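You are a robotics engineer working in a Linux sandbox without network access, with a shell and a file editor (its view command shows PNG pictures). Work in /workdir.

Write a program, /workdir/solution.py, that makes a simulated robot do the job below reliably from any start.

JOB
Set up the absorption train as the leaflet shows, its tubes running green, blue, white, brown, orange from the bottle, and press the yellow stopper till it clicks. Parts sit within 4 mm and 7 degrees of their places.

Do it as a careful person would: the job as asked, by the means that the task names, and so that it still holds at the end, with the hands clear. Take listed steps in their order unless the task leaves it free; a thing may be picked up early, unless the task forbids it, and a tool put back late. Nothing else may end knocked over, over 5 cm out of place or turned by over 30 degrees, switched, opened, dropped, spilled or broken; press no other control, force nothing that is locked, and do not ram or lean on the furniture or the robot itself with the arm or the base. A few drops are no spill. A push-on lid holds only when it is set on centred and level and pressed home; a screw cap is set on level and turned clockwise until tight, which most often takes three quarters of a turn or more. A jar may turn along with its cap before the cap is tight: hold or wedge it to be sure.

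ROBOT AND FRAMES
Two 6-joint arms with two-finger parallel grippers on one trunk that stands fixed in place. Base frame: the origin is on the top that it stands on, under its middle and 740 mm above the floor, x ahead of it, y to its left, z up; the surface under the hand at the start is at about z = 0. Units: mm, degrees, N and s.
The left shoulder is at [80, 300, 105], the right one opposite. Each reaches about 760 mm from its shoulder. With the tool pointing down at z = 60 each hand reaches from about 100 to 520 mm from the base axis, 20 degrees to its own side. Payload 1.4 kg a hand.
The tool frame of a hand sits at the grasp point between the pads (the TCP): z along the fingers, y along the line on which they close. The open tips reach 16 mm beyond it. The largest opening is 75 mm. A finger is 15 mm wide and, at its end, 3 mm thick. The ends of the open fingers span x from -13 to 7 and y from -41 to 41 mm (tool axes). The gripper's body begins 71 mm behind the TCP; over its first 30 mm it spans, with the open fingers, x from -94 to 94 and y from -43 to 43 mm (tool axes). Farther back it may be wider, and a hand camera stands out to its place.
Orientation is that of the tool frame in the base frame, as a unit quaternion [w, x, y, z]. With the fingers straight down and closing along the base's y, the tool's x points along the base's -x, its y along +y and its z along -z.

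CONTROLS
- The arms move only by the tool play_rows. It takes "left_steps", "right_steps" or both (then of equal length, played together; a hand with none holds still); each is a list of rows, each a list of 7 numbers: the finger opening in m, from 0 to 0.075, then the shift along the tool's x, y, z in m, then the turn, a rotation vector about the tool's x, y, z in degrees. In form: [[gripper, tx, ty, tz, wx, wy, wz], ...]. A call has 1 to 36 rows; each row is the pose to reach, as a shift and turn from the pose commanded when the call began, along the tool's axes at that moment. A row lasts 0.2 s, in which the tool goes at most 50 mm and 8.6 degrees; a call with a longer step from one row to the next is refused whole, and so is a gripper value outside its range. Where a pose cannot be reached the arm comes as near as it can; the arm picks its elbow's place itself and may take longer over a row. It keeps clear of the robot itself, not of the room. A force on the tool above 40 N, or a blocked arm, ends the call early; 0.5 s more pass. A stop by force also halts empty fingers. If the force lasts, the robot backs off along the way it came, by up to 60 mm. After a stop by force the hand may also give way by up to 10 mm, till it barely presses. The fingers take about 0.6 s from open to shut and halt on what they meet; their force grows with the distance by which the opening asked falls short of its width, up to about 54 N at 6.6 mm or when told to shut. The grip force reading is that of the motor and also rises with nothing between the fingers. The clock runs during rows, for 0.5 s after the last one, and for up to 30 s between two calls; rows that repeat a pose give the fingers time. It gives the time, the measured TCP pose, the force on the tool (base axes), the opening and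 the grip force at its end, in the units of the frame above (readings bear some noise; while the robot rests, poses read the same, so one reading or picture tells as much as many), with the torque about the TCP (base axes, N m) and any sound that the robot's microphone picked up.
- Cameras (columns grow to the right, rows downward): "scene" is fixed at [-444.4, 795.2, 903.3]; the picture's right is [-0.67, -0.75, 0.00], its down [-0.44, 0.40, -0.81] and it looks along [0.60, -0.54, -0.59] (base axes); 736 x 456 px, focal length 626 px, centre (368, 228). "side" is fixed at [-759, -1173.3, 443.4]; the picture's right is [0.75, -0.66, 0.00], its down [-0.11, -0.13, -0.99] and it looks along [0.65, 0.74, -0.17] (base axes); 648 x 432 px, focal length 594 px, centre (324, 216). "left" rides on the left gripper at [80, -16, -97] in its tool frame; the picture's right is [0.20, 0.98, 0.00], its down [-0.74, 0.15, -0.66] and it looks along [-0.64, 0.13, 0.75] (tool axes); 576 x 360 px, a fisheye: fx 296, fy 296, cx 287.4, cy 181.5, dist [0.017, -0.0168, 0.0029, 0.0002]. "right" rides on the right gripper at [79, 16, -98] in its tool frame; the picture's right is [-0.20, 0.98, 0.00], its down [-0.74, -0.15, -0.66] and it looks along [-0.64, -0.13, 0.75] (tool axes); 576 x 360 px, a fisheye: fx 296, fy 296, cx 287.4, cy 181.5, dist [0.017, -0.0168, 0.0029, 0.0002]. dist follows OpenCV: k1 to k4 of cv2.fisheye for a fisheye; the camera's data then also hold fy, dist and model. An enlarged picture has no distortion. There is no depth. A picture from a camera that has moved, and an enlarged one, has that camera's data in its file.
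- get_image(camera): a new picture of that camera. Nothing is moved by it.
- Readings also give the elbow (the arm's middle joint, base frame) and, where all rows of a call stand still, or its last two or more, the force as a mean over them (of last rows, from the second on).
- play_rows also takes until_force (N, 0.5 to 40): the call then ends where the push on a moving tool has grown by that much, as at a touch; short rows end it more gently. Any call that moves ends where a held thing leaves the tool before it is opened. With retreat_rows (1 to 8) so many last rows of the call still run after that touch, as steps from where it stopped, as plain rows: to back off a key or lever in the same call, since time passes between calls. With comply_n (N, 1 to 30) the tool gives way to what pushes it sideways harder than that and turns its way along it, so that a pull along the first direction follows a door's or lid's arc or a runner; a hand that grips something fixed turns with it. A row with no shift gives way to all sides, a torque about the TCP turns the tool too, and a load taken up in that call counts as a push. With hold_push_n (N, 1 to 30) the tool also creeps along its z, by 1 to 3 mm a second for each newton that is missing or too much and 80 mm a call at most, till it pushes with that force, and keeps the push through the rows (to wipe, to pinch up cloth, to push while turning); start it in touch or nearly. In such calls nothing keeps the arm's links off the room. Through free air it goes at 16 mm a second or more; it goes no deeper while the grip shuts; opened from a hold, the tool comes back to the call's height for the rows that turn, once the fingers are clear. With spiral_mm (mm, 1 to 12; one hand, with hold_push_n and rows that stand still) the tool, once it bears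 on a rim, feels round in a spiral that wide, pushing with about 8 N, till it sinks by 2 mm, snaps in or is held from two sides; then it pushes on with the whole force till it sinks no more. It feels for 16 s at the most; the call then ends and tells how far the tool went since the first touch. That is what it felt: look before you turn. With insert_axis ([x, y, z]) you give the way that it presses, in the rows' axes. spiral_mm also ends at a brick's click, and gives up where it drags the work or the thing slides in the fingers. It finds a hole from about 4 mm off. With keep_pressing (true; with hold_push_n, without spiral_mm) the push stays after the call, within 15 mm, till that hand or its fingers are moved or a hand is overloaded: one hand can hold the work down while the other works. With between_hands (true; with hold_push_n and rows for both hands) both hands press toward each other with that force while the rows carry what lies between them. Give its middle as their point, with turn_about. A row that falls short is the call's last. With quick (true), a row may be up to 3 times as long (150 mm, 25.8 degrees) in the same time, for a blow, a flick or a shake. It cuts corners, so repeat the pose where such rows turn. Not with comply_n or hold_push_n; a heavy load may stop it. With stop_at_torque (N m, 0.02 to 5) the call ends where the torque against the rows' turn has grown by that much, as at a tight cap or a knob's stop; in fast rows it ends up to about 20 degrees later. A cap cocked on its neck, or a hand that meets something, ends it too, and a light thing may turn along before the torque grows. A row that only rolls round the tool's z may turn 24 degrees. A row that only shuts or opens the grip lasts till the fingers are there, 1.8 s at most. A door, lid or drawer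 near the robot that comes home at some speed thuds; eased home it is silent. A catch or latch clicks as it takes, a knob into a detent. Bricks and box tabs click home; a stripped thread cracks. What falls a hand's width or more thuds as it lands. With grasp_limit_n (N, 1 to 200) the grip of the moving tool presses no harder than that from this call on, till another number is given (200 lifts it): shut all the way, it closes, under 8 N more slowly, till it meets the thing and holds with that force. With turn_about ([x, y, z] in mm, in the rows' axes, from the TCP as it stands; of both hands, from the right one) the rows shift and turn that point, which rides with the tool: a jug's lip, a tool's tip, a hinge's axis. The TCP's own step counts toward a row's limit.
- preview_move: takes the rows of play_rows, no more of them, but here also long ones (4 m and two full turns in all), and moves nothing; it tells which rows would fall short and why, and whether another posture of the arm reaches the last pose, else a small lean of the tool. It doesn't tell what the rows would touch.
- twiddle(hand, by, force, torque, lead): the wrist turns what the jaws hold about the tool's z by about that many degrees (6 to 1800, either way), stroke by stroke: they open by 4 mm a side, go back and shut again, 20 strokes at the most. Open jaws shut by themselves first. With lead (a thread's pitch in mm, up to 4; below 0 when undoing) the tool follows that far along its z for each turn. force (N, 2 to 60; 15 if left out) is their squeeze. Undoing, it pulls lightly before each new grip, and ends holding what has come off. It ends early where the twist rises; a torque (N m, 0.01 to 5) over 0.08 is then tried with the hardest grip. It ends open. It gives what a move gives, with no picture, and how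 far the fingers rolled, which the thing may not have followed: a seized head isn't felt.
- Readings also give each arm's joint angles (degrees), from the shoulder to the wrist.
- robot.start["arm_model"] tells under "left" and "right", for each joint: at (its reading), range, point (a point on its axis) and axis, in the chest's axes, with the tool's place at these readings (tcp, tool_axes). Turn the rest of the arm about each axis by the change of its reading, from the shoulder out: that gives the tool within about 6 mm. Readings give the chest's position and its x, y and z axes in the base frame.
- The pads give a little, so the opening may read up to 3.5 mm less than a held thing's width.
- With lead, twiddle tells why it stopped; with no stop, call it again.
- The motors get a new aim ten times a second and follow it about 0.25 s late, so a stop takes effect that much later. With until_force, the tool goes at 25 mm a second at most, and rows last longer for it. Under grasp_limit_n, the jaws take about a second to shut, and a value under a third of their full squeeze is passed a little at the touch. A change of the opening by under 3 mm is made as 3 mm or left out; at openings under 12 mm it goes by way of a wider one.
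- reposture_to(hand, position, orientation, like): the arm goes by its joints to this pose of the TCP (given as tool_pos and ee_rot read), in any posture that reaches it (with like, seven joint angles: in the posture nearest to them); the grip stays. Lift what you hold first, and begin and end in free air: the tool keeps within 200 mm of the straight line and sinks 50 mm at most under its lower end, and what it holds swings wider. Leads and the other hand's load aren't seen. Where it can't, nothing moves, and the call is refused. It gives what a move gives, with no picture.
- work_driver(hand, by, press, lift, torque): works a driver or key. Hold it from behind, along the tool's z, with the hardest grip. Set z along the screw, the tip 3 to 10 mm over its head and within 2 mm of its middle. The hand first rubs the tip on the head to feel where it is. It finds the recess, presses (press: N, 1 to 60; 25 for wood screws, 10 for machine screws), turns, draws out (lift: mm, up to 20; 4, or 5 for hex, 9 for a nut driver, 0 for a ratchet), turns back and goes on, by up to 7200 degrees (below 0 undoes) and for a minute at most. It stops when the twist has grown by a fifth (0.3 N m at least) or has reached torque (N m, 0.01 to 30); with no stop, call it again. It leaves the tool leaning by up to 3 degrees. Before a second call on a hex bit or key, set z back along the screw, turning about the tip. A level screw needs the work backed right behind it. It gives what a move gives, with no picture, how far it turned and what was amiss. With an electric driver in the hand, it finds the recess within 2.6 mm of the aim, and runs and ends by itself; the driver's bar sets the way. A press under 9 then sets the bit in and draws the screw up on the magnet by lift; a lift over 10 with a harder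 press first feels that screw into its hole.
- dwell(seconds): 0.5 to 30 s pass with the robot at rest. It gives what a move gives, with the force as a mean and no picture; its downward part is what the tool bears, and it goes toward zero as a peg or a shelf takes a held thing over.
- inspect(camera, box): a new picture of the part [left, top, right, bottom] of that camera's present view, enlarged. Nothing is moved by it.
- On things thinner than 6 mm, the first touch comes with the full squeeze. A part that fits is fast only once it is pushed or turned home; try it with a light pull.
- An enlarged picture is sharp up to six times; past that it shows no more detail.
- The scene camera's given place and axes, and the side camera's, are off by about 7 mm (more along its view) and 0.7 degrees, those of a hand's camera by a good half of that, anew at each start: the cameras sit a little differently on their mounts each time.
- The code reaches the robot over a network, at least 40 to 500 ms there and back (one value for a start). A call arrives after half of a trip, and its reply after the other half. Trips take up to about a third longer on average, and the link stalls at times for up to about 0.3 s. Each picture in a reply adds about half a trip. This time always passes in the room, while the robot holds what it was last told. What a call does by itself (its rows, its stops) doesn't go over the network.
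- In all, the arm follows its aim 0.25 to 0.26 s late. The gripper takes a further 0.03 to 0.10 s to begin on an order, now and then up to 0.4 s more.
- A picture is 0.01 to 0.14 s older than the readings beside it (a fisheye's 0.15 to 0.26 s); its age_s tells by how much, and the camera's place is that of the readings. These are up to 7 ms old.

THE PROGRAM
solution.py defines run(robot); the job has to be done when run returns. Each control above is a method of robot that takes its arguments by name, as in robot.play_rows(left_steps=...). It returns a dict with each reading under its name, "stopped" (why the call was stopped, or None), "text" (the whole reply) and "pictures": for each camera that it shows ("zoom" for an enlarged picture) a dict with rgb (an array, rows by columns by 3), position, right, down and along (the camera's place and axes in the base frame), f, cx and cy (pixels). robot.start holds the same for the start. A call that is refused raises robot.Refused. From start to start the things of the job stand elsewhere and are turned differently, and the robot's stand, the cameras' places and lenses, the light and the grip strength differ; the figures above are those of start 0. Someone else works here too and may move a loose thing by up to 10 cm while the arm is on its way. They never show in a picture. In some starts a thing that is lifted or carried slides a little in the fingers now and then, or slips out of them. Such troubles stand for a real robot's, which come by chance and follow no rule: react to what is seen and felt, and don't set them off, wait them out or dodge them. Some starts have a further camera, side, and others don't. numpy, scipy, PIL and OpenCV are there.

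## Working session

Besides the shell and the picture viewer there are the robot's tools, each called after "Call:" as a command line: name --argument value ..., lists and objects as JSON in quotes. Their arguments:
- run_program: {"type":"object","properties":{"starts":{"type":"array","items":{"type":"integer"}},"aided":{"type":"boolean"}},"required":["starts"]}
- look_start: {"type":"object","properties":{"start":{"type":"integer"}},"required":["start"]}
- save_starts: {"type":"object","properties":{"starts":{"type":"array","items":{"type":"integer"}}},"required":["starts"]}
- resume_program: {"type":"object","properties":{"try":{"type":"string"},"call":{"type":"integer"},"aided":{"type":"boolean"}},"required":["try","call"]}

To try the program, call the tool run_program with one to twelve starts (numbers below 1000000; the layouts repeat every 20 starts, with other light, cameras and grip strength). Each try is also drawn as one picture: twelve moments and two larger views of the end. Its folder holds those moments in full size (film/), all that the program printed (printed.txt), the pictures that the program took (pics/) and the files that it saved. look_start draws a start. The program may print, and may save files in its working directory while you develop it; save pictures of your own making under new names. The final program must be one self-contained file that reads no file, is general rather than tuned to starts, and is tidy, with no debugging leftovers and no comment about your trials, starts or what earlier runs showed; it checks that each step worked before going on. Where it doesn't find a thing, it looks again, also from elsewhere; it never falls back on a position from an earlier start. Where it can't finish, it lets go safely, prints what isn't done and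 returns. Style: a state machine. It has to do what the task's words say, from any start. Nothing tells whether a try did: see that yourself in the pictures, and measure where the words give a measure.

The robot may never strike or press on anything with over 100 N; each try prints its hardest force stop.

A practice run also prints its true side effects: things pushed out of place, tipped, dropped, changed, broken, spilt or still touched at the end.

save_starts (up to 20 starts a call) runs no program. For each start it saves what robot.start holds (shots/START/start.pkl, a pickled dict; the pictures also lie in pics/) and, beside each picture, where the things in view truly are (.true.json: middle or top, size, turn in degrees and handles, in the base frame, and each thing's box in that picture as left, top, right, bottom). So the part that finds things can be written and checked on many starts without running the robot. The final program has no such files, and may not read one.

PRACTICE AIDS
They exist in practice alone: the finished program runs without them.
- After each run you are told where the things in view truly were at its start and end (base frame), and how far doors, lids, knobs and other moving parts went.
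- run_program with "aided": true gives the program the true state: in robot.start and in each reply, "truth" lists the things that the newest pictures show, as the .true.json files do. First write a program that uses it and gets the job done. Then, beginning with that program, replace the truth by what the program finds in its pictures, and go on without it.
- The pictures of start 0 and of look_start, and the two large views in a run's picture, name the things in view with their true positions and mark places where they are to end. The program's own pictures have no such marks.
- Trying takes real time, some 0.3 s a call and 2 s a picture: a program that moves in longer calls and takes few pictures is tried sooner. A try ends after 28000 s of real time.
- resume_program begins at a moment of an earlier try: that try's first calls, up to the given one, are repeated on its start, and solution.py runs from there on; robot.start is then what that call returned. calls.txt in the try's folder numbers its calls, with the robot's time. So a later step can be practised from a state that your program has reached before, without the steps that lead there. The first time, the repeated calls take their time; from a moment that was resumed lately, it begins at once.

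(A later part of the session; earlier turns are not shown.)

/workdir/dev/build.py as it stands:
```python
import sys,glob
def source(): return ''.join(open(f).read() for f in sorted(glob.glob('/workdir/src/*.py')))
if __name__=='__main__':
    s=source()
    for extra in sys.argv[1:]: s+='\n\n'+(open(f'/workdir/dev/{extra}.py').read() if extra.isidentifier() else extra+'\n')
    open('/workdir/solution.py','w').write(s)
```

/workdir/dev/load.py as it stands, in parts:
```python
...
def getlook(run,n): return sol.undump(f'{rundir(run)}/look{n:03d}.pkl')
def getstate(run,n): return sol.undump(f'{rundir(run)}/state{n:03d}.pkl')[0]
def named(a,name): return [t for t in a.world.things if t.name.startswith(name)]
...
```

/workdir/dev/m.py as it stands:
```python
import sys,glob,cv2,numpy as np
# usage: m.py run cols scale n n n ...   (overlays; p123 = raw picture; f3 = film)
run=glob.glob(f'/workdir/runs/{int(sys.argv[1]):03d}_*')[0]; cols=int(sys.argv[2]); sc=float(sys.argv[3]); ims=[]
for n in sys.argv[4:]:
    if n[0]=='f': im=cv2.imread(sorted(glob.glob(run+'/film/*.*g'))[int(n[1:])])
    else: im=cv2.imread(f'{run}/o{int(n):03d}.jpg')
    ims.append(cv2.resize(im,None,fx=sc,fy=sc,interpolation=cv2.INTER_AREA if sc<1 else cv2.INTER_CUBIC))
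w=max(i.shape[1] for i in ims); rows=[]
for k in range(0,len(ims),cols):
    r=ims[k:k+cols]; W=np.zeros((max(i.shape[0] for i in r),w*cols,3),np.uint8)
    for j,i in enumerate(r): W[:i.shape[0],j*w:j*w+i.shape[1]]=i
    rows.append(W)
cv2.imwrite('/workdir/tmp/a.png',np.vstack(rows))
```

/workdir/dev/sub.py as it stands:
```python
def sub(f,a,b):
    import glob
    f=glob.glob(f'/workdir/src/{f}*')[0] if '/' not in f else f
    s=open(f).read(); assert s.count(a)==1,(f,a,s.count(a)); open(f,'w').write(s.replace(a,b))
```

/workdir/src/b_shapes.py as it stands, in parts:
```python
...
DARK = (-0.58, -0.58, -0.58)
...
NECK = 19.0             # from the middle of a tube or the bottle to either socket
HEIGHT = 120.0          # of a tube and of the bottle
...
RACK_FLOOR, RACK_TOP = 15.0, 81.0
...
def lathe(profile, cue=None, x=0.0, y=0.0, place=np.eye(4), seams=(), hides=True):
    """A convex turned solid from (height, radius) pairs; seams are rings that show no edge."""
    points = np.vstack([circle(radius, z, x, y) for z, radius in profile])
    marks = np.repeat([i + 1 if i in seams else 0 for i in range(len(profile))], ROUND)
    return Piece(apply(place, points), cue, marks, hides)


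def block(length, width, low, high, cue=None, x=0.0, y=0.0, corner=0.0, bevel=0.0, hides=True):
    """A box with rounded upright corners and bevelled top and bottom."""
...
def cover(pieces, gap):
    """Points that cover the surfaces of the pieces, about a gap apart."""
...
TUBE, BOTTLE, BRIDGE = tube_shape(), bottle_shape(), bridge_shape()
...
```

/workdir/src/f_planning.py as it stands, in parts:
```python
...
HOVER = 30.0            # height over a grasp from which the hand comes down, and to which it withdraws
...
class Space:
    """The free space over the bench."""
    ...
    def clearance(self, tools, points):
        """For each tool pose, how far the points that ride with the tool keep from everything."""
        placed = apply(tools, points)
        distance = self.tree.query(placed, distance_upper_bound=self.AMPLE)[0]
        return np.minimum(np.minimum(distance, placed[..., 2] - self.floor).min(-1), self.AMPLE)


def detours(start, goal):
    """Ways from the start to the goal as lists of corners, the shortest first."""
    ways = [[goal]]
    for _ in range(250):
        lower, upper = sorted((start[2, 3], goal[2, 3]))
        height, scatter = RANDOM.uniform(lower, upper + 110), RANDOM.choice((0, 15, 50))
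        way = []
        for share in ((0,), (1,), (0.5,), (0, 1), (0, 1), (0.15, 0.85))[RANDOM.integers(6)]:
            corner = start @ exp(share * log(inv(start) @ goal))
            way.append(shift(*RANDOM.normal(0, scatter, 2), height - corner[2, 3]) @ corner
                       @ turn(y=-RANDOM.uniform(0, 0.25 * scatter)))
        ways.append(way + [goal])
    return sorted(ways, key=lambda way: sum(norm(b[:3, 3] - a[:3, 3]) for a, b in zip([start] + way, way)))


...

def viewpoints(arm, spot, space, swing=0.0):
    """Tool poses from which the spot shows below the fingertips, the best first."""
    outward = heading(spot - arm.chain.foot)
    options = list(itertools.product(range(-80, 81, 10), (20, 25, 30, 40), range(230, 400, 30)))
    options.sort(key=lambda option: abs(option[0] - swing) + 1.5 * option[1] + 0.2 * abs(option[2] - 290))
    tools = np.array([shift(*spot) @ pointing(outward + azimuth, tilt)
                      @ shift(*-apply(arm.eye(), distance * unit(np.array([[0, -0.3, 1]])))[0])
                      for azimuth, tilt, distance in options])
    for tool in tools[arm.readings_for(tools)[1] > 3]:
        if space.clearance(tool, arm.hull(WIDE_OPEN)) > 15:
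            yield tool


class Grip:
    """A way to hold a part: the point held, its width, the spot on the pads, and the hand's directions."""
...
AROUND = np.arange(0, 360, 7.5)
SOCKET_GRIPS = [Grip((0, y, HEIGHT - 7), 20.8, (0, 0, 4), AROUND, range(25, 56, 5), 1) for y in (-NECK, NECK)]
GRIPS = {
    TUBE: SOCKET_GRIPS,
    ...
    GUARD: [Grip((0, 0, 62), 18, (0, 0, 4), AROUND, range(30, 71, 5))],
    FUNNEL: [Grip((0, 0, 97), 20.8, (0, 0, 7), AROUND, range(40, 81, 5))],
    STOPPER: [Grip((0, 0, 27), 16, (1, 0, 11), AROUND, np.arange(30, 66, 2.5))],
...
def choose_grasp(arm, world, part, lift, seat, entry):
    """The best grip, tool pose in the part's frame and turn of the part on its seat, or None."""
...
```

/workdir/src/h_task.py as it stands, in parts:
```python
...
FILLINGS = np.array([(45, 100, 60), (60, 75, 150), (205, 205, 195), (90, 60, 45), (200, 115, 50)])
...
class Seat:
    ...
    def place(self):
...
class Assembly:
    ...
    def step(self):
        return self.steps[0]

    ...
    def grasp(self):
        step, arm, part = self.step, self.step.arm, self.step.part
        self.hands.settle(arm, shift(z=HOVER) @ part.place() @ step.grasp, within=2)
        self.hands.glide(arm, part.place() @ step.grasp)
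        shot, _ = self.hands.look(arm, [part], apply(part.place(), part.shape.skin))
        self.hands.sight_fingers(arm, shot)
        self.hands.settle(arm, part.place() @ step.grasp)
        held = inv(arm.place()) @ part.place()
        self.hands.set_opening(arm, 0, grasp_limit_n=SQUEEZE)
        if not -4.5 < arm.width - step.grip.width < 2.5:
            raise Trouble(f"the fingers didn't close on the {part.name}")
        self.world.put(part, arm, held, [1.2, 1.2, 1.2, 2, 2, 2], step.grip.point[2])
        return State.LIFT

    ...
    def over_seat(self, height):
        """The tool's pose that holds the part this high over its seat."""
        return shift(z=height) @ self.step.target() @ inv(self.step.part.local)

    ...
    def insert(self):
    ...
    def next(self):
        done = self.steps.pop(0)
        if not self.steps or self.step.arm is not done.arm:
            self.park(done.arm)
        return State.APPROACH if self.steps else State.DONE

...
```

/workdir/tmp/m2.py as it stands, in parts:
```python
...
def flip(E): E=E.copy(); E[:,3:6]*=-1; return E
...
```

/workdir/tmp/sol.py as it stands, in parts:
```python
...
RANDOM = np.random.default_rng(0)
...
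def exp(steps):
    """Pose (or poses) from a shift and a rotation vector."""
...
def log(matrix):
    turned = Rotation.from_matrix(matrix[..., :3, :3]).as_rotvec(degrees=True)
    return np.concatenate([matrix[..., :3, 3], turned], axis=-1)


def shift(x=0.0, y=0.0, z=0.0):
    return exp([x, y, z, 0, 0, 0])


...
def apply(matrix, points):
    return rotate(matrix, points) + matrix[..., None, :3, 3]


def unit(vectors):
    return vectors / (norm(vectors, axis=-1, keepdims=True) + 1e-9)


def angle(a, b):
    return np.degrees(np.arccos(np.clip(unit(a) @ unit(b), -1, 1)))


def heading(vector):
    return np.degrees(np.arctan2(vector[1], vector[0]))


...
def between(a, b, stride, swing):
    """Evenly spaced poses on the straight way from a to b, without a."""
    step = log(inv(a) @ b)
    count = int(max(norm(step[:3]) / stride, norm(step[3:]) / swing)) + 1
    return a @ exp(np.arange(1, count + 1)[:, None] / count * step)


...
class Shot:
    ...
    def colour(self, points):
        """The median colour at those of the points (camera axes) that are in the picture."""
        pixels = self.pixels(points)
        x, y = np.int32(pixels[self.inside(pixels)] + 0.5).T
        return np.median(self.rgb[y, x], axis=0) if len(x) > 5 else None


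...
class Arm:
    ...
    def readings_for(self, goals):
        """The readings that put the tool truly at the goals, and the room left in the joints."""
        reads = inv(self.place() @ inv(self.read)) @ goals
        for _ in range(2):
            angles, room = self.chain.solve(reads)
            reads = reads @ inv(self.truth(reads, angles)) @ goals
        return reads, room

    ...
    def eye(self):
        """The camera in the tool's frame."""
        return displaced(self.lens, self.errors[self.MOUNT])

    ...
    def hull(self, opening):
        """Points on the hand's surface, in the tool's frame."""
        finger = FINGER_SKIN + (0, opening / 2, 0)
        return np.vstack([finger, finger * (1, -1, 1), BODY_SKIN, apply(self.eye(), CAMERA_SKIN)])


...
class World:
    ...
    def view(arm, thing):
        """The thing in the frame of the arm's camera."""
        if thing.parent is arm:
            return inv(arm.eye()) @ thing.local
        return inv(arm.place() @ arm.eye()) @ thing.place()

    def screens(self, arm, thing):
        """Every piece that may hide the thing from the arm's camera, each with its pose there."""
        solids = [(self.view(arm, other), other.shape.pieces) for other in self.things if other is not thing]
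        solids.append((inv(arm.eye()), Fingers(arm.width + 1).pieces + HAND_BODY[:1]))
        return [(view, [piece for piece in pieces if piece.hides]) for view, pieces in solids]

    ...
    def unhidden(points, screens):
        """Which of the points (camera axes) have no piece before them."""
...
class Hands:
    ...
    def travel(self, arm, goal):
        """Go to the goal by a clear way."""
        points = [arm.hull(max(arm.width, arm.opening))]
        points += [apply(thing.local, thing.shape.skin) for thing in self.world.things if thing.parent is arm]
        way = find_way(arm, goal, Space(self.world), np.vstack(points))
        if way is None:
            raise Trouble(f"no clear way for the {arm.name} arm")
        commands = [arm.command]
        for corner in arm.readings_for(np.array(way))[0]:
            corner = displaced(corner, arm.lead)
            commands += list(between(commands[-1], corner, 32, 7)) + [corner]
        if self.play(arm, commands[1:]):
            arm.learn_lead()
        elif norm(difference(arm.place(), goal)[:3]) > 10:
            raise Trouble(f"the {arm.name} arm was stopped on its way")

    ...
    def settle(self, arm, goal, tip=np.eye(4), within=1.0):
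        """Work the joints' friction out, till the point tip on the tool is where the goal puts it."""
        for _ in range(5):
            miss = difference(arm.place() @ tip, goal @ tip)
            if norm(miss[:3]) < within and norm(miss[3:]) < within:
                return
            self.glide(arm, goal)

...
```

```bash
cd /workdir && grep -a "grasp az" runs/010_start0/printed.txt; cat > tmp/p1.py <<'E'
import sys; sys.path.insert(0,'dev')
from load import *
a=getstate(10,51); st=a.steps[0] if a.steps[0].part.shape is TUBE else a.steps[1]; arm=a.left; part=st.part
t=time.time(); grip,grasp,flip=choose_grasp(arm,a.world,part,st.lift,st.seat.place(),st.seat.depth+15); print(time.time()-t)
goal=shift(z=HOVER)@part.place()@grasp; z=goal[:3,2]; print(goal[:3,3],heading(z),angle(z,np.array([0,0,-1])),grip.point,flip[0,0])
sp=Space(a.world); pts=arm.hull(56); start=arm.place(); ends=sp.clearance(np.array([start,goal]),pts); print(ends)
for way in detours(start,goal)[::25]:
    path = np.vstack([between(a_, b, 12, 5) for a_, b in zip([start] + way, way)])
    print([w[:3,3].round() for w in way]); print(' ',arm.readings_for(path)[1].round().astype(int)); print(' ',sp.clearance(path,pts).round().astype(int))
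E
python3 tmp/p1.py
```

```text
   grasp az 1 tilt 15 point [ 0.  0. 88.]
0.4823269844055176
[372.83 478.33 150.8 ] -5.79693720961837 24.621060866674565 [  0. -19. 113.] 1.0
[18.33 12.69]
[array([373., 478., 151.])]
  [23 23 23 24 24 24 25 25 25 25 25 26 26 26 26 26 25 25 25 25 25 24 24 23 23]
  [ 7  1  2  5 16 21 17 17 22 14 10 11 15 10  8 10 12  8  7  9 12  9  9 10 13]
[array([336., 219., 154.]), array([345., 442., 154.]), array([373., 478., 151.])]
  [22 22 22 22 22 23 23 24 24 25 25 25 26 26 26 26 26 26 26 26 26 26 26 26 25 24 23]
  [10  1  2  4 11 22 22 22 22 22 22 22 22 22 22 22 22 22 22 21 22 22 21 15 13 12 13]
[array([319., 245., 137.]), array([321., 433., 137.]), array([373., 478., 151.])]
  [23 24 25 26 27 27 28 28 28 28 28 28 29 29 29 29 29 29 28 28 28 28 27 27 26 25 24 23]
  [ 9  3  1  2  6 15 22 22 22 22 22 22 22 22 22 22 22 22 22 22 22 22 22 13 10 10 10 13]
[array([350., 331., 225.]), array([373., 478., 151.])]
  [21 20 20 19 18 17 16 15 14 13 11 10  9  8  7  8  9 11 12 13 15 16 17 18 19 20 21 22 23]
  [ 9  3  5 10 19 22 22 22 22 22 22 22 22 22 22 22 22 22 22 22 22 22 22 22 22 22 21 16 13]
[array([318., 165., 160.]), array([343., 444., 160.]), array([373., 478., 151.])]
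  [22 21 21 22 23 23 24 25 25 26 26 27 27 28 28 29 29 29 30 30 30 30 31 31 31 31 31 29 27 25 23]
  [13  8  8 14 17 10  7  8 15 22 22 22 22 22 22 22 22 22 22 22 22 22 22 22 22 22 22 19 16 13 13]
[array([335., 488., 202.]), array([373., 478., 151.])]
  [22 23 23 23 23 23 23 23 23 23 23 23 23 23 23 22 22 22 21 21 20 20 19 19 18 17 18 19 20 21 22 23]
  [ 7  1  2  9 18 22 22 22 22 22 22 22 22 22 22 22 22 22 22 22 22 22 22 22 22 22 22 22 22 22 22 13]
[array([382., 485., 229.]), array([373., 478., 151.])]
  [22 22 22 21 21 21 20 20 20 19 19 18 18 17 17 16 16 15 14 13 12 11 10  9  8  6  5  7 10 13 15 18 20 23]
  [ 7  1  1  7 19 22 22 22 22 22 22 22 22 22 22 22 22 22 22 22 22 22 22 22 22 22 22 22 22 22 22 22 22 13]
[array([336., 231., 245.]), array([383., 406., 245.]), array([373., 478., 151.])]
  [20 18 16 14 12  9  7  5  3  0  1  2  2  3  3  4  4  5  5  5  6  6  6  6  6  6  8 10 12 13 15 17 18 20 21 23]
  [14 13 19 22 22 22 22 22 22 22 22 22 22 22 22 22 22 22 22 22 22 22 22 22 22 22 22 22 22 22 22 22 22 22 20 13]
[array([345., 234., 256.]), array([345., 426., 256.]), array([373., 478., 151.])]
  [20 18 16 14 12 10  8  6  3  1 -1 -1 -1  0  0  0  0  0  0  0  0  0  0  0  0 -1 -1 -1  1  3  6  8 10 12 15 17 19 21 23]
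  [14 12 19 22 22 22 22 22 22 22 22 22 22 22 22 22 22 22 22 22 22 22 22 22 22 22 22 22 22 22 22 22 22 22 22 22 22 20 13]
[array([293., 172., 219.]), array([388., 488., 219.]), array([373., 478., 151.])]
  [21 20 19 18 16 15 14 12 13 13 13 14 14 14 15 15 15 15 15 15 15 15 15 14 14 14 14 13 13 12 11 11 10  9  8  7 10 12 15 18 20 23]
  [17 16 19 22 22 22 22 22 22 22 22 22 22 22 22 22 22 22 22 22 22 22 22 22 22 22 22 22 22 22 22 22 22 22 22 22 22 22 22 22 22 13]
[array([350.,  58., 254.]), array([380., 502., 254.]), array([373., 478., 151.])]
  [ 20  19  17  15  13  11   9   7   5   2   0  -3  -7 -11 -17 -13 -11  -8  -6  -5  -3  -2  -1   0   1   2   3   4   5   6   6   7   7   8   8   9   9   9  10  10  10  10  10  10  10   9   9   9   8
   8   7   7   6   8  10  12  14  16  18  19  21  23]
  [10  4  8 15 22 22 22 22 22 22 22 22 22 22 22 22 22 22 22 22 22 22 22 22 22 22 22 22 22 22 22 22 22 22 22 22 22 22 22 22 22 22 22 22 22 22 22 22 22 22 22 22 22 22 22 22 22 22 22 22 22 13]
```

```bash
cd /workdir && cat > tmp/p2.py <<'E'
import sys; sys.path.insert(0,'dev')
from load import *
a=getstate(10,51); print([(s.part.name,s.part.place()[:3,3].round()) for s in a.steps[:6]])
a,arm,sh=getlook(10,12); W=a.world
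filling = np.array([(0, y, z) for y in (-NECK, NECK) for z in range(58, 88, 2)])
for t in named(a,'tube')[1:]:
    p=apply(W.view(arm,t),filling); m=W.unhidden(p,W.screens(arm,t)); print(t.place()[:3,3],m.sum(),sh.colour(p[m]))
E
python3 tmp/p2.py
```

```text
[('green tube', array([393., 479.,   4.])), ('blue tube', array([395., 341.,   4.])), ('white tube', array([396., 294.,   4.])), ('brown tube', array([393., 433.,   4.])), ('orange tube', array([394., 387.,   4.])), ('bridge', array([ 261., -322.,    5.]))]
[406.82 480.14   4.  ] 22 [62.  72.5 96. ]
[405.91 434.15   4.  ] 30 [79.  68.5 59. ]
[405.01 388.15   4.  ] 30 [125.   83.5  56. ]
[404.1  342.16   4.  ] 30 [ 94.5 118.   99. ]
[403.19 296.17   4.  ] 30 [158.5 160.5 149.5]
```

```bash
cd /workdir && python3 - <<'E'
import sys; sys.path.insert(0,'/workdir/dev')
from sub import sub
sub('h_','FILLINGS = np.array([(45, 100, 60), (60, 75, 150), (205, 205, 195), (90, 60, 45), (200, 115, 50)])','FILLINGS = np.array([(68, 102, 76), (62, 72, 108), (165, 165, 155), (82, 67, 56), (138, 88, 54)])')
sub('h_','''                seen = np.log([np.mean(colours[tube], axis=0) + 5 for tube in tubes])
                known = np.log(FILLINGS + 5)
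                seen -= seen.mean(0) - known.mean(0)
                order = min(itertools.permutations(range(5)), key=lambda order: norm(seen[list(order)] - known))
''','''                found, known = hues([np.mean(colours[tube], axis=0) for tube in tubes]), hues(FILLINGS)
                order = min(itertools.permutations(range(5)), key=lambda order: norm(found[list(order)] - known))
                print([np.mean(colours[tube], axis=0) for tube in tubes], order, norm(found[list(order)] - known))
''')
sub('h_','''class Seat:''','''def hues(colours):
    """The colours free of the camera's cast, with little weight on their brightness."""
    logs = np.log(np.array(colours) + 5)
    logs -= logs.mean(0)
    return logs - 0.7 * logs.mean(1, keepdims=True)


class Seat:''')
sub('f_','need = np.minimum(np.min(ends[:, None] + 0.25 * np.array(travelled), axis=0), space.AMPLE) - 2','need = np.minimum(np.min(ends[:, None] + 0.2 * np.array(travelled), axis=0), space.AMPLE) - 2.5')
sub('f_','ends = space.clearance(np.array([start, goal]), points)','ends = np.minimum(space.clearance(np.array([start, goal]), points), 8)')
sub('b_','RACK_FLOOR, RACK_TOP = 15.0, 81.0','RACK_FLOOR, RACK_TOP = 17.0, 81.0')
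sub('b_','block(324, 100, 0, RACK_FLOOR, DARK','block(324, 100, 0, 15, DARK')
E
python3 dev/build.py tail
```

```text
(no output)
```

Call:
run_program --starts '[0]'

```text
start 0: the program ran to its end; ended at 118 s after 69 calls; force stops 0; side effects: at green is still touched; picture: runs/011_start0/film.png
truly, at the start (base frame, mm): absorption rack middle [319.0, 65.0, 41.0], turned -92.0 degrees; two-necked bottle middle [265.0, 389.0, 64.0], turned -88.0 degrees; green absorption tube middle [388.0, 348.0, 63.0], turned -88.0 degrees; blue absorption tube middle [382.0, 486.0, 63.0], turned -88.0 degrees; white absorption tube middle [390.0, 302.0, 63.0], turned -88.0 degrees; brown absorption tube middle [384.0, 440.0, 63.0], turned -88.0 degrees; orange absorption tube middle [386.0, 394.0, 63.0], turned -88.0 degrees; glass bridge middle [270.0, -202.0, 30.0], turned -90.0 degrees; glass bridge middle [270.0, -318.0, 30.0], turned -90.0 degrees; glass bridge middle [330.0, -202.0, 30.0], turned -90.0 degrees; glass bridge middle [330.0, -318.0, 30.0], turned -90.0 degrees; glass bridge middle [390.0, -202.0, 30.0], turned -90.0 degrees; guard tube middle [450.0, -310.0, 49.0], turned -90.0 degrees; dropping funnel middle [450.0, -210.0, 57.0], turned -90.0 degrees; funnel stopper middle [390.0, -318.0, 21.0], turned 90.0 degrees; bridge tray middle [355.0, -260.0, 9.0], turned -90.0 degrees
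truly, at the end (base frame, mm): absorption rack middle [319.0, 65.0, 41.0], turned -92.0 degrees; two-necked bottle middle [324.0, 190.0, 77.0], turned -92.0 degrees; green absorption tube middle [388.0, 349.0, 128.0], turned -87.0 degrees; blue absorption tube middle [382.0, 486.0, 63.0], turned -88.0 degrees; white absorption tube middle [390.0, 302.0, 63.0], turned -88.0 degrees; brown absorption tube middle [384.0, 440.0, 63.0], turned -88.0 degrees; orange absorption tube middle [386.0, 394.0, 63.0], turned -88.0 degrees; glass bridge middle [270.0, -202.0, 30.0], turned -90.0 degrees; glass bridge middle [270.0, -318.0, 30.0], turned -90.0 degrees; glass bridge middle [330.0, -202.0, 30.0], turned -90.0 degrees; glass bridge middle [330.0, -318.0, 30.0], turned -90.0 degrees; glass bridge middle [390.0, -202.0, 30.0], turned -90.0 degrees; guard tube middle [450.0, -310.0, 49.0], turned -90.0 degrees; dropping funnel middle [450.0, -210.0, 57.0], turned -90.0 degrees; funnel stopper middle [390.0, -318.0, 21.0], turned 90.0 degrees; absorption tube tray middle [335.0, 392.0, 27.0], turned -88.0 degrees
] l rack 0.85 d=[-0.2  0.8  0.   0.1 -0.1  0.1]
    [52] l bottle 0.71 d=[-0.2 -0.2 -0.  -0.1  0.1 -0. ]
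0.4136873073775824
== release bottle call 52 t=92.4
  (53) l n=1 at [329.8 185.2 105.3] lag [-1.7 -1.  -0.9 -0.   1.  -0.1] F [-0.2 -0.7 -1.9] w 39.5 g 54.0   
  (54) l n=3 at [329.8 185.2 105.3] lag [-1.7 -1.  -0.9 -0.   0.9 -0.1] F [-0.1 -0.5 -0.6] w 56.3 g 0.0   
  (55) l n=3 at [329.2 185.2 133.9] lag [-0.7 -0.1 -1.3  0.   0.1  0. ] F [-0.5 -0.4 -1.4] w 56.3 g 0.0   
== check bottle call 55 t=97.7
    [56] l rack 0.88 d=[ 0.3 -0.2  0.6 -0.  -0.1 -0. ]
    [56] l bottle 0.81 d=[-0.3  0.5  0.3  0.2  0.   0.1]
bottle placed [ 0.5  0.3  0.3  0.  -0.2  0.1]
== next bottle call 56 t=97.7
== approach green tube call 56 t=97.7
  (57) l n=10 at [414.1 340.7 153.4] lag [-1.3 -1.2  1.8  0.1  0.2  0.1] F [-0.2  0.  -0.8] w 36.4 g 0.1   
    [58] l tube stand 0.82 d=[-1.  -1.9  1.1 -0.6  0.3  0.4]
    [58] l green tube 0.87 d=[-0.1  0.5 -0.5  0.2 -0.3  0. ]
   grasp az 0 tilt 24 point [  0.  19. 113.]
== grasp green tube call 58 t=103.5
  (59) l n=1 at [414.8 341.7 152. ] lag [-1.6 -1.8  2.6  0.2  0.  -0.2] F [ 1.1 -0.8  0.9] w 36.4 g 0.1   
  (60) l n=1 at [415.7 342.7 150. ] lag [-1.  -1.4  1.8  0.2  0.3 -0. ] F [-1.5 -0.4 -0.3] w 36.4 g 0.1   
  (61) l n=3 at [415.9 344.  119.1] lag [-0.5 -0.3  0.5  0.1  0.3  0.1] F [4.  1.  1.9] w 36.4 g 0.1   
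    [62] l green tube 0.88 d=[-0.2  0.   0.3  0.   0.1  0. ]
    [62] l fingers 0.92 d=[ 0. -0.  0. -0.  0. -0.]
  (63) l n=1 at [415.6 343.5 118.5] lag [-0.5  0.1 -0.9  0.2  0.3 -0.1] F [1.2 0.1 0. ] w 36.4 g 0.0   
  (64) l n=1 at [415.8 343.  118.4] lag [-0.2  0.1 -2.2  0.2  0.3 -0.2] F [0.3 0.  0.5] w 36.4 g 0.1   
  (65) l n=1 at [415.3 343.2 118.7] lag [-0.4  0.5 -3.1  0.1  0.5  0.2] F [-0.7 -0.3 -1.1] w 36.4 g 0.0   
  (66) l n=1 at [415.4 342.7 120.2] lag [-0.4  0.3 -2.7  0.1  0.4  0.1] F [ 1.2 -0.6 -0.2] w 36.4 g 0.1   
  (67) l n=3 at [415.3 342.9 120.5] lag [-0.5  0.5 -2.4  0.   0.4  0.1] F [-0.7 -0.2  0.2] w 19.9 g 54.2 {'grasp_limit_n': 50}  
== lift green tube call 67 t=115.5
  (68) l n=6 at [414.2 342.8 185. ] lag [-1.3  0.  -1.8  0.1  0.2  0.2] F [ 0.9  0.6 -0.4] w 19.9 g 54.7   
    [69] l green tube 0.85 d=[ 0.6  0.2 -0.3  0.  -0.3  0.2]
== carry green tube call 69 t=117.6
carry: no clear way for the left arm
== give_up green tube call 69 t=117.6
Not done: green tube, blue tube, white tube, brown tube, orange tube, bridge, bridge, bridge, bridge, bridge, guard tube, funnel, stopper
real 22.269713264
```

```bash
cd /workdir && python3 - <<'E'
import sys; sys.path.insert(0,'/workdir/dev')
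from sub import sub
s=open('src/f_planning.py').read()
a=s.index('def detours('); b=s.index('def viewpoints(')
s=s[:a]+'''def scattered(place, count):
    """Poses above and around the place, some of them leaning a little more."""
    scatter = RANDOM.choice((0, 0.3, 0.6, 1), (count, 1))
    shifts = np.c_[RANDOM.normal(0, 70, (count, 2)) * scatter, RANDOM.uniform(0, 130, count), np.zeros((count, 3))]
    return exp(shifts) @ place @ exp(RANDOM.uniform(-14, 0, (count, 1)) * scatter * (0, 0, 0, 0, 1, 0))


def find_way(arm, goal, space, points):
    """The corners of a short clear way that the arm can go, or None."""
    start = arm.place()
    ends = np.array([start, goal])
    tight = np.minimum(space.clearance(ends, points), 8)

    def free(poses):
        distances = norm(poses[:, None, :3, 3] - ends[:, :3, 3], axis=2)
        need = np.minimum((tight + 0.2 * distances).min(1), space.AMPLE) - 2.5
        good = arm.readings_for(poses)[1] > 0.3
        good[good] = space.clearance(poses[good], points) > need[good]
        return good

    @functools.cache
    def linked(i, j):
        path = between(nodes[i], nodes[j], 11, 5)
        return i == j or (free(path[::4]).all() and free(path).all())

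    nodes = ends
    if linked(0, 1):
        return [goal]
    for count in (60, 200):
        nodes = np.vstack([scattered(start @ exp(share * log(inv(start) @ goal)), count) for share in (0, 0.5, 1)])
        nodes = np.vstack([ends, nodes[free(nodes)]])
        linked.cache_clear()
        lengths = norm(nodes[:, None, :3, 3] - nodes[:, :3, 3], axis=2) + 25 * (1 - np.eye(len(nodes)))
        totals = (lengths[0, :, None] + lengths + lengths[1])[2:, 2:]
        tried = 0
        for i, j in 2 + np.transpose(np.unravel_index(np.argsort(totals, axis=None), totals.shape)):
            if tried < 150 and linked(0, i) and linked(j, 1):
                tried += 1
                if linked(i, j):
                    return [nodes[k] for k in dict.fromkeys((i, j, 1))]
    return None


'''+s[b:]
open('src/f_planning.py','w').write(s)
sub('f_','''SOCKET_GRIPS = [Grip((0, y, HEIGHT - 7), 20.8, (0, 0, 4), AROUND, range(25, 56, 5), 1) for y in (-NECK, NECK)]
''','''SOCKET_GRIPS = [Grip((0, side * NECK, HEIGHT - 7), 21, (0, 0, 4), AROUND[:24] + half, range(25, 56, 5), 3 * far)
                for side in (-1, 1) for half in (0, 180) for far in [(side > 0) == (half == 0)]]
''')
sub('f_','(0, 0, 97), 20.8','(0, 0, 97), 21')
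sub('h_','''        self.hands.settle(arm, shift(z=HOVER) @ part.place() @ step.grasp, within=2)
''','''        self.hands.settle(arm, shift(z=HOVER) @ part.place() @ step.grasp, within=3)
''')
sub('h_','self.hands.settle(arm, part.place() @ step.grasp)','self.hands.settle(arm, part.place() @ step.grasp, within=1.6)')
sub('g_','np.vstack(points))','np.vstack(points)[::2])')
E
cat > tmp/p1.py <<'E'
import sys; sys.path.insert(0,'dev')
from load import *
a=getstate(11,69); arm=a.left; part=a.step.part
goal=a.over_seat(79); goal=shift(*-45*unit(goal[:2,2]))@goal
pts=np.vstack([arm.hull(21),apply(part.local,part.shape.skin)])[::2]
for k in range(4):
    t=time.time(); w=find_way(arm,goal,Space(a.world),pts); print(time.time()-t,arm.place()[:3,3],w and [x[:3,3].round() for x in w])
E
python3 tmp/p1.py; python3 dev/build.py tail "RESUME='/workdir/runs/011_start0/state056.pkl'"
```

```text
6.2106850147247314 [414.25 342.8  185.04] None
5.743314981460571 [414.25 342.8  185.04] None
5.433817625045776 [414.25 342.8  185.04] None
5.785237789154053 [414.25 342.8  185.04] None
```

Call:
resume_program --try "011_start0" --call 56

```text
start 0: the program ran to its end; ended at 115 s after 11 calls; force stops 0; side effects: at green is still touched; picture: runs/012_start0/film.png
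truly, at the start (base frame, mm): absorption rack middle [319.0, 65.0, 41.0], turned -92.0 degrees; two-necked bottle middle [265.0, 389.0, 64.0], turned -88.0 degrees; green absorption tube middle [388.0, 348.0, 63.0], turned -88.0 degrees; blue absorption tube middle [382.0, 486.0, 63.0], turned -88.0 degrees; white absorption tube middle [390.0, 302.0, 63.0], turned -88.0 degrees; brown absorption tube middle [384.0, 440.0, 63.0], turned -88.0 degrees; orange absorption tube middle [386.0, 394.0, 63.0], turned -88.0 degrees; glass bridge middle [270.0, -202.0, 30.0], turned -90.0 degrees; glass bridge middle [270.0, -318.0, 30.0], turned -90.0 degrees; glass bridge middle [330.0, -202.0, 30.0], turned -90.0 degrees; glass bridge middle [330.0, -318.0, 30.0], turned -90.0 degrees; glass bridge middle [390.0, -202.0, 30.0], turned -90.0 degrees; guard tube middle [450.0, -310.0, 49.0], turned -90.0 degrees; dropping funnel middle [450.0, -210.0, 57.0], turned -90.0 degrees; funnel stopper middle [390.0, -318.0, 21.0], turned 90.0 degrees; bridge tray middle [355.0, -260.0, 9.0], turned -90.0 degrees
truly, at the end (base frame, mm): absorption rack middle [319.0, 65.0, 41.0], turned -92.0 degrees; two-necked bottle middle [324.0, 190.0, 77.0], turned -92.0 degrees; green absorption tube middle [388.0, 349.0, 126.0], turned -88.0 degrees; blue absorption tube middle [382.0, 486.0, 63.0], turned -88.0 degrees; white absorption tube middle [390.0, 302.0, 63.0], turned -88.0 degrees; brown absorption tube middle [384.0, 440.0, 63.0], turned -88.0 degrees; orange absorption tube middle [386.0, 394.0, 63.0], turned -88.0 degrees; glass bridge middle [270.0, -202.0, 30.0], turned -90.0 degrees; glass bridge middle [270.0, -318.0, 30.0], turned -90.0 degrees; glass bridge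 middle [330.0, -202.0, 30.0], turned -90.0 degrees; glass bridge middle [330.0, -318.0, 30.0], turned -90.0 degrees; glass bridge middle [390.0, -202.0, 30.0], turned -90.0 degrees; guard tube middle [450.0, -310.0, 49.0], turned -90.0 degrees; dropping funnel middle [450.0, -210.0, 57.0], turned -90.0 degrees; funnel stopper middle [390.0, -318.0, 21.0], turned 90.0 degrees; absorption tube tray middle [335.0, 392.0, 27.0], turned -88.0 degrees
== approach green tube call 56 t=0
  (57) l n=9 at [376.1 339.7 156.6] lag [-1.2 -1.5  4.5  0.2 -0.1  0.1] F [ 0.6 -1.1  1.4] w 36.4 g 0.1   
    [58] l tube stand 0.87 d=[-0.8 -1.2  0.7 -0.3  0.1  0. ]
    [58] l green tube 0.88 d=[-0.2  0.3 -0.3  0.   0.   0.2]
   grasp az 1 tilt 24 point [  0. -19. 113.]
== grasp green tube call 58 t=102.6
  (59) l n=1 at [377.8 341.  152.6] lag [-0.5 -1.5  4.2 -0.2 -0.1  0.1] F [ 1.2 -1.1  0.9] w 36.4 g 0.0   
  (60) l n=3 at [377.  341.3 117.5] lag [-0.9 -1.7  0.1 -0.1  0.1 -0.1] F [-2.4  0.  -0.9] w 36.4 g 0.0   
    [61] l green tube 0.89 d=[ 0.3  0.2  0.1 -0.   0.1 -0. ]
    [61] l fingers 0.91 d=[ 0. -0.  0. -0.  0. -0.]
  (62) l n=1 at [376.9 341.9 117.8] lag [-1.3 -1.1 -1.8 -0.1  0.2 -0. ] F [-1.  -0.3 -0.6] w 36.4 g 0.0   
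  (63) l n=1 at [378.  342.  119.5] lag [-0.5 -0.6 -2.1 -0.2  0.2 -0.1] F [-0.1  0.3 -1.1] w 36.4 g 0.0   
  (64) l n=1 at [378.1 341.3 121. ] lag [ 0.1 -0.9 -1.5 -0.2  0.2 -0.1] F [-0.1 -1.  -0.2] w 36.4 g 0.1   
  (65) l n=3 at [378.3 341.4 121. ] lag [ 0.3 -0.8 -1.5 -0.2  0.1  0. ] F [0.3 1.  0.2] w 19.9 g 54.1 {'grasp_limit_n': 50}  
== lift green tube call 65 t=112.2
  (66) l n=6 at [378.2 342.9 184.7] lag [-0.4  0.6 -1.6 -0.1  0.2 -0. ] F [-0.4 -0.3 -2.6] w 19.9 g 53.7   
    [67] l green tube 0.85 d=[ 0.4 -0.4 -0.1 -0.1 -0.2  0. ]
== carry green tube call 67 t=114.3
carry: no clear way for the left arm
== give_up green tube call 67 t=114.3
Not done: green tube, blue tube, white tube, brown tube, orange tube, bridge, bridge, bridge, bridge, bridge, guard tube, funnel, stopper
real 9.526103618
```

```bash
cd /workdir && cat > tmp/p1.py <<'E'
import sys; sys.path.insert(0,'dev')
from load import *
a=getstate(12,67); arm=a.left; part=a.step.part
goal=a.over_seat(79); goal=shift(*-45*unit(goal[:2,2]))@goal
pts=np.vstack([arm.hull(21),apply(part.local,part.shape.skin)])[::2]; sp=Space(a.world)
start=arm.place(); print(start[:3,3],goal[:3,3],log(part.place()))
for base in(start,goal):
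  for d in((0,0,1),(-1,0,0),(-1,0,1)):
    P=np.array([shift(*np.array(d)*k)@base for k in range(0,100,10)]); print(d,arm.readings_for(P)[1].round(),sp.clearance(P,pts).round())
E
python3 tmp/p1.py
```

```text
[378.16 342.85 184.68] [261.86 138.32 212.84] [396.01 342.83  67.54  -0.91   0.5  -88.64]
(0, 0, 1) [20. 18. 16. 13. 11.  8.  6.  3. -0. -3.] [14. 22. 22. 22. 22. 22. 22. 22. 22. 22.]
(-1, 0, 0) [20. 20. 20. 20. 20. 19. 19. 18. 18. 17.] [14. 14. 14. 14. 15. 17. 20. 22. 22. 22.]
(-1, 0, 1) [20. 18. 16. 13. 10.  8.  5.  2. -0. -3.] [14. 22. 22. 22. 22. 22. 22. 22. 22. 22.]
(0, 0, 1) [  9.   6.   4.   2.  -1.  -3.  -6.  -9. -12. -15.] [16. 22. 22. 22. 22. 22. 22. 22. 22. 22.]
(-1, 0, 0) [ 9.  8.  7.  6.  5.  4.  3.  2.  1. -1.] [16. 19. 22. 22. 22. 22. 22. 22. 22. 22.]
(-1, 0, 1) [  9.   6.   3.  -1.  -4.  -7. -11. -14. -18. -22.] [16. 22. 22. 22. 22. 22. 22. 22. 22. 22.]
```

```bash
cd /workdir && python3 - <<'E'
s=open('src/f_planning.py').read()
a=s.index('def scattered('); b=s.index('def viewpoints(')
s=s[:a]+'''def scattered(start, goal, count):
    """Poses above and around the straight way, some of them leaning a little more."""
    places = start @ exp(RANDOM.uniform(-0.4, 1.4, (count, 1)).clip(0, 1) * log(inv(start) @ goal))
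    scatter = RANDOM.choice((0, 0.4, 1, 1), (count, 1))
    shifts = np.c_[RANDOM.normal((-20, 0), 60, (count, 2)) * scatter, 140 * RANDOM.random(count) ** 2]
    leans = RANDOM.uniform(-12, 0, (count, 1)) * scatter * (0, 0, 0, 0, 1, 0)
    return exp(np.pad(shifts, ((0, 0), (0, 3)))) @ places @ exp(leans)


def find_way(arm, goal, space, points):
    """The corners of a clear way that the arm can go, or None.  Two trees of ways grow till they meet."""
    ends = np.array([arm.place(), goal])
    tight = np.minimum(space.clearance(ends, points), 8)

    def free(poses):
        distances = norm(poses[:, None, :3, 3] - ends[:, :3, 3], axis=2)
        need = np.minimum((tight + 0.2 * distances).min(1), space.AMPLE) - 2.5
        good = arm.readings_for(poses)[1] > 0.3
        good[good] = space.clearance(poses[good], points) > need[good]
        return good

    def linked(a, b):
        path = between(a, b, 11, 5)
        return free(path[::4]).all() and free(path).all()

    def nearest(tree, place):
        return min(tree, key=lambda branch: norm(branch[-1][:3, 3] - place[:3, 3]))

    if linked(*ends):
        return [goal]
    trees = [[ends[0]]], [[goal]]
    for aim in scattered(*ends, 500):
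        if not free(aim[None])[0]:
            continue
        branches = [nearest(tree, aim) for tree in trees]
        links = [linked(branch[-1], aim) for branch in branches]
        if all(links):
            way, corners = [ends[0]], branches[0][1:] + [aim] + branches[1][::-1]
            while corners:
                farthest = next((k for k in range(len(corners) - 1, 0, -1) if linked(way[-1], corners[k])), 0)
                way, corners = way + [corners[farthest]], corners[farthest + 1:]
            return way[1:]
        for tree, branch, link in zip(trees, branches, links):
            tree += [branch + [aim]] * int(link)
    return None


'''+s[b:]
open('src/f_planning.py','w').write(s)
E
cat > tmp/p1.py <<'E'
import sys; sys.path.insert(0,'dev')
from load import *
for r,n in((11,69),(12,67)):
  a=getstate(r,n); arm=a.left; part=a.step.part
  goal=a.over_seat(79); goal=shift(*-45*unit(goal[:2,2]))@goal
  pts=np.vstack([arm.hull(21),apply(part.local,part.shape.skin)])[::2]
  for k in range(4):
    t=time.time(); w=find_way(arm,goal,Space(a.world),pts); print(time.time()-t,arm.place()[:3,3],w and [x[:3,3].round() for x in w])
E
python3 tmp/p1.py; python3 dev/build.py tail "RESUME='/workdir/runs/011_start0/state056.pkl'"
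```

```text
0.9464890956878662 [414.25 342.8  185.04] [array([414., 343., 249.]), array([252., 263., 268.]), array([277., 126., 212.]), array([299., 136., 213.])]
2.2460246086120605 [414.25 342.8  185.04] [array([397., 327., 258.]), array([408., 155., 282.]), array([315., 132., 215.]), array([299., 136., 213.])]
1.271939754486084 [414.25 342.8  185.04] [array([353., 328., 192.]), array([264., 218., 243.]), array([246., 146., 247.]), array([299., 136., 213.])]
0.7685916423797607 [414.25 342.8  185.04] [array([411., 331., 264.]), array([302., 174., 281.]), array([299., 136., 244.]), array([299., 136., 213.])]
0.8085482120513916 [378.16 342.85 184.68] [array([345., 321., 271.]), array([274., 153., 294.]), array([262., 138., 213.])]
0.6302914619445801 [378.16 342.85 184.68] [array([267., 319., 226.]), array([246., 216., 290.]), array([228., 141., 227.]), array([262., 138., 213.])]
0.558283805847168 [378.16 342.85 184.68] [array([432., 357., 215.]), array([543., 283., 233.]), array([348.,  98., 232.]), array([262., 138., 213.])]
0.5995409488677979 [378.16 342.85 184.68] [array([252., 314., 253.]), array([190., 228., 201.]), array([262., 138., 213.])]
```

```bash
cd /workdir && python3 - <<'E'
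import sys; sys.path.insert(0,'/workdir/dev')
from sub import sub
sub('f_','''    shifts = np.c_[RANDOM.normal((-20, 0), 60, (count, 2)) * scatter, 140 * RANDOM.random(count) ** 2]
''','''    shifts = np.c_[RANDOM.uniform((-130, -80), (25, 80), (count, 2)) * scatter, 130 * RANDOM.random(count) ** 2]
''')
sub('b_','''MAST_SKIN = cover([lathe([(0, 50), (90, 50)]), lathe([(90, 35), (500, 35)])], 10)''','''TRUNK_SKIN = cover([lathe([(0, 50), (500, 35)])] + [lathe([(0, 50), (110, 50)], x=60, y=y) for y in (-300, 300)], 10)''')
sub('f_','MAST_SKIN','TRUNK_SKIN')
E
python3 tmp/p1.py; python3 dev/build.py tail "RESUME='/workdir/runs/011_start0/state056.pkl'"
```

```text
0.5594601631164551 [414.25 342.8  185.04] [array([357., 315., 312.]), array([292., 158., 269.]), array([299., 136., 213.])]
0.8178939819335938 [414.25 342.8  185.04] [array([414., 343., 249.]), array([330., 318., 253.]), array([226., 218., 223.]), array([299., 136., 213.])]
0.6339764595031738 [414.25 342.8  185.04] [array([324., 320., 204.]), array([259., 242., 247.]), array([291., 110., 243.]), array([299., 136., 213.])]
0.36042308807373047 [414.25 342.8  185.04] [array([420., 361., 268.]), array([297., 367., 288.]), array([251., 160., 261.]), array([299., 136., 213.])]
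0.3840022087097168 [378.16 342.85 184.68] [array([252., 297., 196.]), array([220., 177., 212.]), array([262., 138., 213.])]
1.399583339691162 [378.16 342.85 184.68] [array([233., 337., 232.]), array([199., 172., 228.]), array([262., 138., 213.])]
0.5591239929199219 [378.16 342.85 184.68] [array([240., 369., 189.]), array([204., 204., 233.]), array([262., 138., 213.])]
1.3555455207824707 [378.16 342.85 184.68] [array([217., 315., 203.]), array([225., 184., 240.]), array([262., 138., 213.])]
```

Call:
resume_program --try "011_start0" --call 56

```text
start 0: the program ran to its end; ended at 330 s after 137 calls; force stops 0; side effects: at bridge1 is still touched; picture: runs/013_start0/film.png
truly, at the start (base frame, mm): absorption rack middle [319.0, 65.0, 41.0], turned -92.0 degrees; two-necked bottle middle [265.0, 389.0, 64.0], turned -88.0 degrees; green absorption tube middle [388.0, 348.0, 63.0], turned -88.0 degrees; blue absorption tube middle [382.0, 486.0, 63.0], turned -88.0 degrees; white absorption tube middle [390.0, 302.0, 63.0], turned -88.0 degrees; brown absorption tube middle [384.0, 440.0, 63.0], turned -88.0 degrees; orange absorption tube middle [386.0, 394.0, 63.0], turned -88.0 degrees; glass bridge middle [270.0, -202.0, 30.0], turned -90.0 degrees; glass bridge middle [270.0, -318.0, 30.0], turned -90.0 degrees; glass bridge middle [330.0, -202.0, 30.0], turned -90.0 degrees; glass bridge middle [330.0, -318.0, 30.0], turned -90.0 degrees; glass bridge middle [390.0, -202.0, 30.0], turned -90.0 degrees; guard tube middle [450.0, -310.0, 49.0], turned -90.0 degrees; dropping funnel middle [450.0, -210.0, 57.0], turned -90.0 degrees; funnel stopper middle [390.0, -318.0, 21.0], turned 90.0 degrees; bridge tray middle [355.0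, -260.0, 9.0], turned -90.0 degrees
truly, at the end (base frame, mm): absorption rack middle [319.0, 65.0, 41.0], turned -92.0 degrees; two-necked bottle middle [324.0, 190.0, 77.0], turned -92.0 degrees; green absorption tube middle [322.0, 140.0, 76.0], turned -92.0 degrees; blue absorption tube middle [320.0, 90.0, 76.0], turned -92.0 degrees; white absorption tube middle [317.0, 40.0, 76.0], turned -92.0 degrees; brown absorption tube middle [316.0, -10.0, 76.0], turned -92.0 degrees; orange absorption tube middle [314.0, -60.0, 76.0], turned -93.0 degrees; glass bridge middle [270.0, -202.0, 30.0], turned -90.0 degrees; glass bridge middle [340.0, 111.0, 162.0], turned 89.0 degrees; glass bridge middle [330.0, -202.0, 30.0], turned -90.0 degrees; glass bridge middle [330.0, -318.0, 30.0], turned -90.0 degrees; glass bridge middle [390.0, -202.0, 30.0], turned -90.0 degrees; guard tube middle [450.0, -310.0, 49.0], turned -90.0 degrees; dropping funnel middle [450.0, -210.0, 57.0], turned -90.0 degrees; funnel stopper middle [390.0, -318.0, 21.0], turned 90.0 degrees; absorption tube tray middle [335.0, 392.0, 27.0], turned -88.0 degrees
ge call 175 t=299.8
  (176) r n=1 at [ 262.1 -317.2   81.5] lag [ 1.7  1.5  1.4  0.  -1.  -0.1] F [ 0.6 -0.8  0.2] w 29.0 g 0.1   
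  (177) r n=3 at [ 260.  -317.6   51.2] lag [ 0.8  1.3  2.4 -0.  -0.1 -0. ] F [ 0.6 -0.3  0.7] w 29.0 g 0.1   
    [178] r bridge 0.84 d=[-0.1  2.   0.1  0.   0.1 -0.2]
    [178] r fingers 0.88 d=[0.  0.1 0.1 0.1 0.  0.1]
  (179) r n=1 at [ 259.6 -319.2   48.9] lag [-0.3  0.   0.8 -0.2  0.2 -0. ] F [ 0.1  0.1 -0.7] w 29.0 g 0.0   
  (180) r n=1 at [ 259.7 -318.7   48.6] lag [-0.9 -0.3 -0.1 -0.3  0.5  0.2] F [-1.1 -0.5  0.5] w 29.0 g 0.0   
  (181) r n=1 at [ 260.5 -316.9   48.9] lag [-0.8  1.1 -0.6 -0.1  0.4  0.3] F [ 1.1  0.1 -0.4] w 29.0 g 0.0   
  (182) r n=3 at [ 260.3 -317.3   49.8] lag [-0.9  0.7  0.3 -0.   0.2  0.2] F [ 0.6  0.2 -0.3] w 11.2 g 53.6 {'grasp_limit_n': 50}  
== lift bridge call 182 t=309.4
  (183) r n=3 at [ 260.9 -317.    77.4] lag [-0.2  0.9 -2.4 -0.1  0.3  0.1] F [-1.2  0.3 -1.9] w 10.8 g 53.9   
    [184] r bridge 0.52 d=[ 2.7 -0.7 -1.  -0.5 -2.1  0.2]
== carry bridge call 184 t=310.9
  (185) r n=34 at [337.2 101.3 198.3] lag [-5.7 -0.1  0.4  0.2  0.1  0.1] F [-4.6 -5.4 -5.4] w 11.2 g 53.4   
    [186] r rack 0.89 d=[ 2.2  0.4 -1.4 -0.2 -0.4 -0.1]
    [186] r green tube 0.76 d=[-0.1 -0.  -0.4 -0.4  0.1  0.1]
    [186] r blue tube 0.76 d=[ 0.3 -0.2 -0.  -1.  -0.4 -0.2]
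    [186] r bridge 0.53 d=[ 0.3 -0.  -0.1  0.1 -0.1  0. ]
== insert bridge call 186 t=319.9
  (187) r n=1 at [342.9 102.  195.7] lag [-3.5 -0.6  1.8  0.1 -0.2  0.1] F [-4.4 -5.  -4.9] w 11.2 g 54.2   
    [188] r rack 0.92 d=[ 0.4  0.4 -0.1  0.1  0.1  0. ]
    [188] r green tube 0.82 d=[-0.   0.2 -0.1 -0.   0.1  0. ]
    [188] r blue tube 0.79 d=[ 0.1 -0.1  0.1 -0.2 -0.1  0.1]
    [188] r bridge 0.46 d=[ 0.1 -0.1 -0.   0.1 -0.   0.1]
  (189) r n=1 at [344.5 103.6 182.9] lag [-1.6  0.5 -0.6 -0.1 -0.  -0.2] F [4.8 5.3 4.8] w 10.8 g 54.4   
  (190) r n=1 at [344.  103.  182.3] lag [-0.6  0.4 -2.4 -0.3  0.2 -0.4] F [-0.6  0.7 -0.5] w 10.8 g 53.7   
  (191) r n=1 at [343.6 102.4 183.7] lag [ 0.2 -0.2 -2.6 -0.6  0.1 -0.4] F [-0.4 -0.7 -1.9] w 11.2 g 54.0   
  (192) r n=1 at [342.3 102.7 185.3] lag [-0.2 -0.2 -1.5 -0.2 -0.  -0.1] F [4.1 3.3 1.5] w 11.2 g 53.3   
  (193) r n=4 at [342.7 102.2 181.5] lag [ 0.2 -0.8 10.4  0.9 -0.8  0.1] F [0.5 1.7 3.9] w 11.2 g 53.0   
12.037195797969034
insert: the bridge doesn't go in
== give_up bridge call 193 t=329.5
Not done: bridge, bridge, bridge, bridge, bridge, guard tube, funnel, stopper
real 20.107499865
```

```bash
cd /workdir && grep -a -E "placed|grasp az|^[0-9-]|SHORT|sound|hear" runs/013_start0/printed.txt | cut -c1-150 | paste -sd' ' | fold -w 220; ls runs/013_start0/o*.jpg | tail -12 | xargs -n1 basename | paste -sd' '; python3 dev/m.py 13 3 1 175 178 184 186 188 $(ls runs/013_start0/o*.jpg | tail -9 | head -1 | sed 's/.*o\([0-9]*\).jpg/\1/')
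```

```text
   grasp az 1 tilt 24 point [  0. -19. 113.] 40.09065330801454 0.2865990186278573 0.15898354117402747 green tube placed [-0.2 -0.1  0.6 -0.5 -0.6  0. ]    grasp az -7 tilt 24 point [  0. -19. 113.] 41.53103716428956 0.55
99069917352928 0.2676532404289169 blue tube placed [ 0.5 -0.4  0.3 -0.7 -0.9  0. ]    grasp az -53 tilt 25 point [  0. -19. 113.] 41.262753059431134 0.009883260037259589 -0.04313313159296328 white tube placed [ 0.2  0.2 
 0.5 -0.4 -0.2 -0.2]    grasp az -6 tilt 29 point [  0. -19. 113.] 44.07324173935797 -0.043769802734232144 -0.07824432384816404 brown tube placed [-0.4 -0.7  0.4 -0.9  0.3  0.1]    grasp az -37 tilt 29 point [  0. -19. 1
13.] 42.346907026590685 0.4157932220342957 0.30691265880190954 orange tube placed [-0.  -0.6  0.5 -0.9 -0.  -0.3]    grasp az -92 tilt 34 point [ 0.  0. 44.] 12.037195797969034
o152.jpg o155.jpg o159.jpg o161.jpg o163.jpg o168.jpg o172.jpg o175.jpg o178.jpg o184.jpg o186.jpg o188.jpg
```

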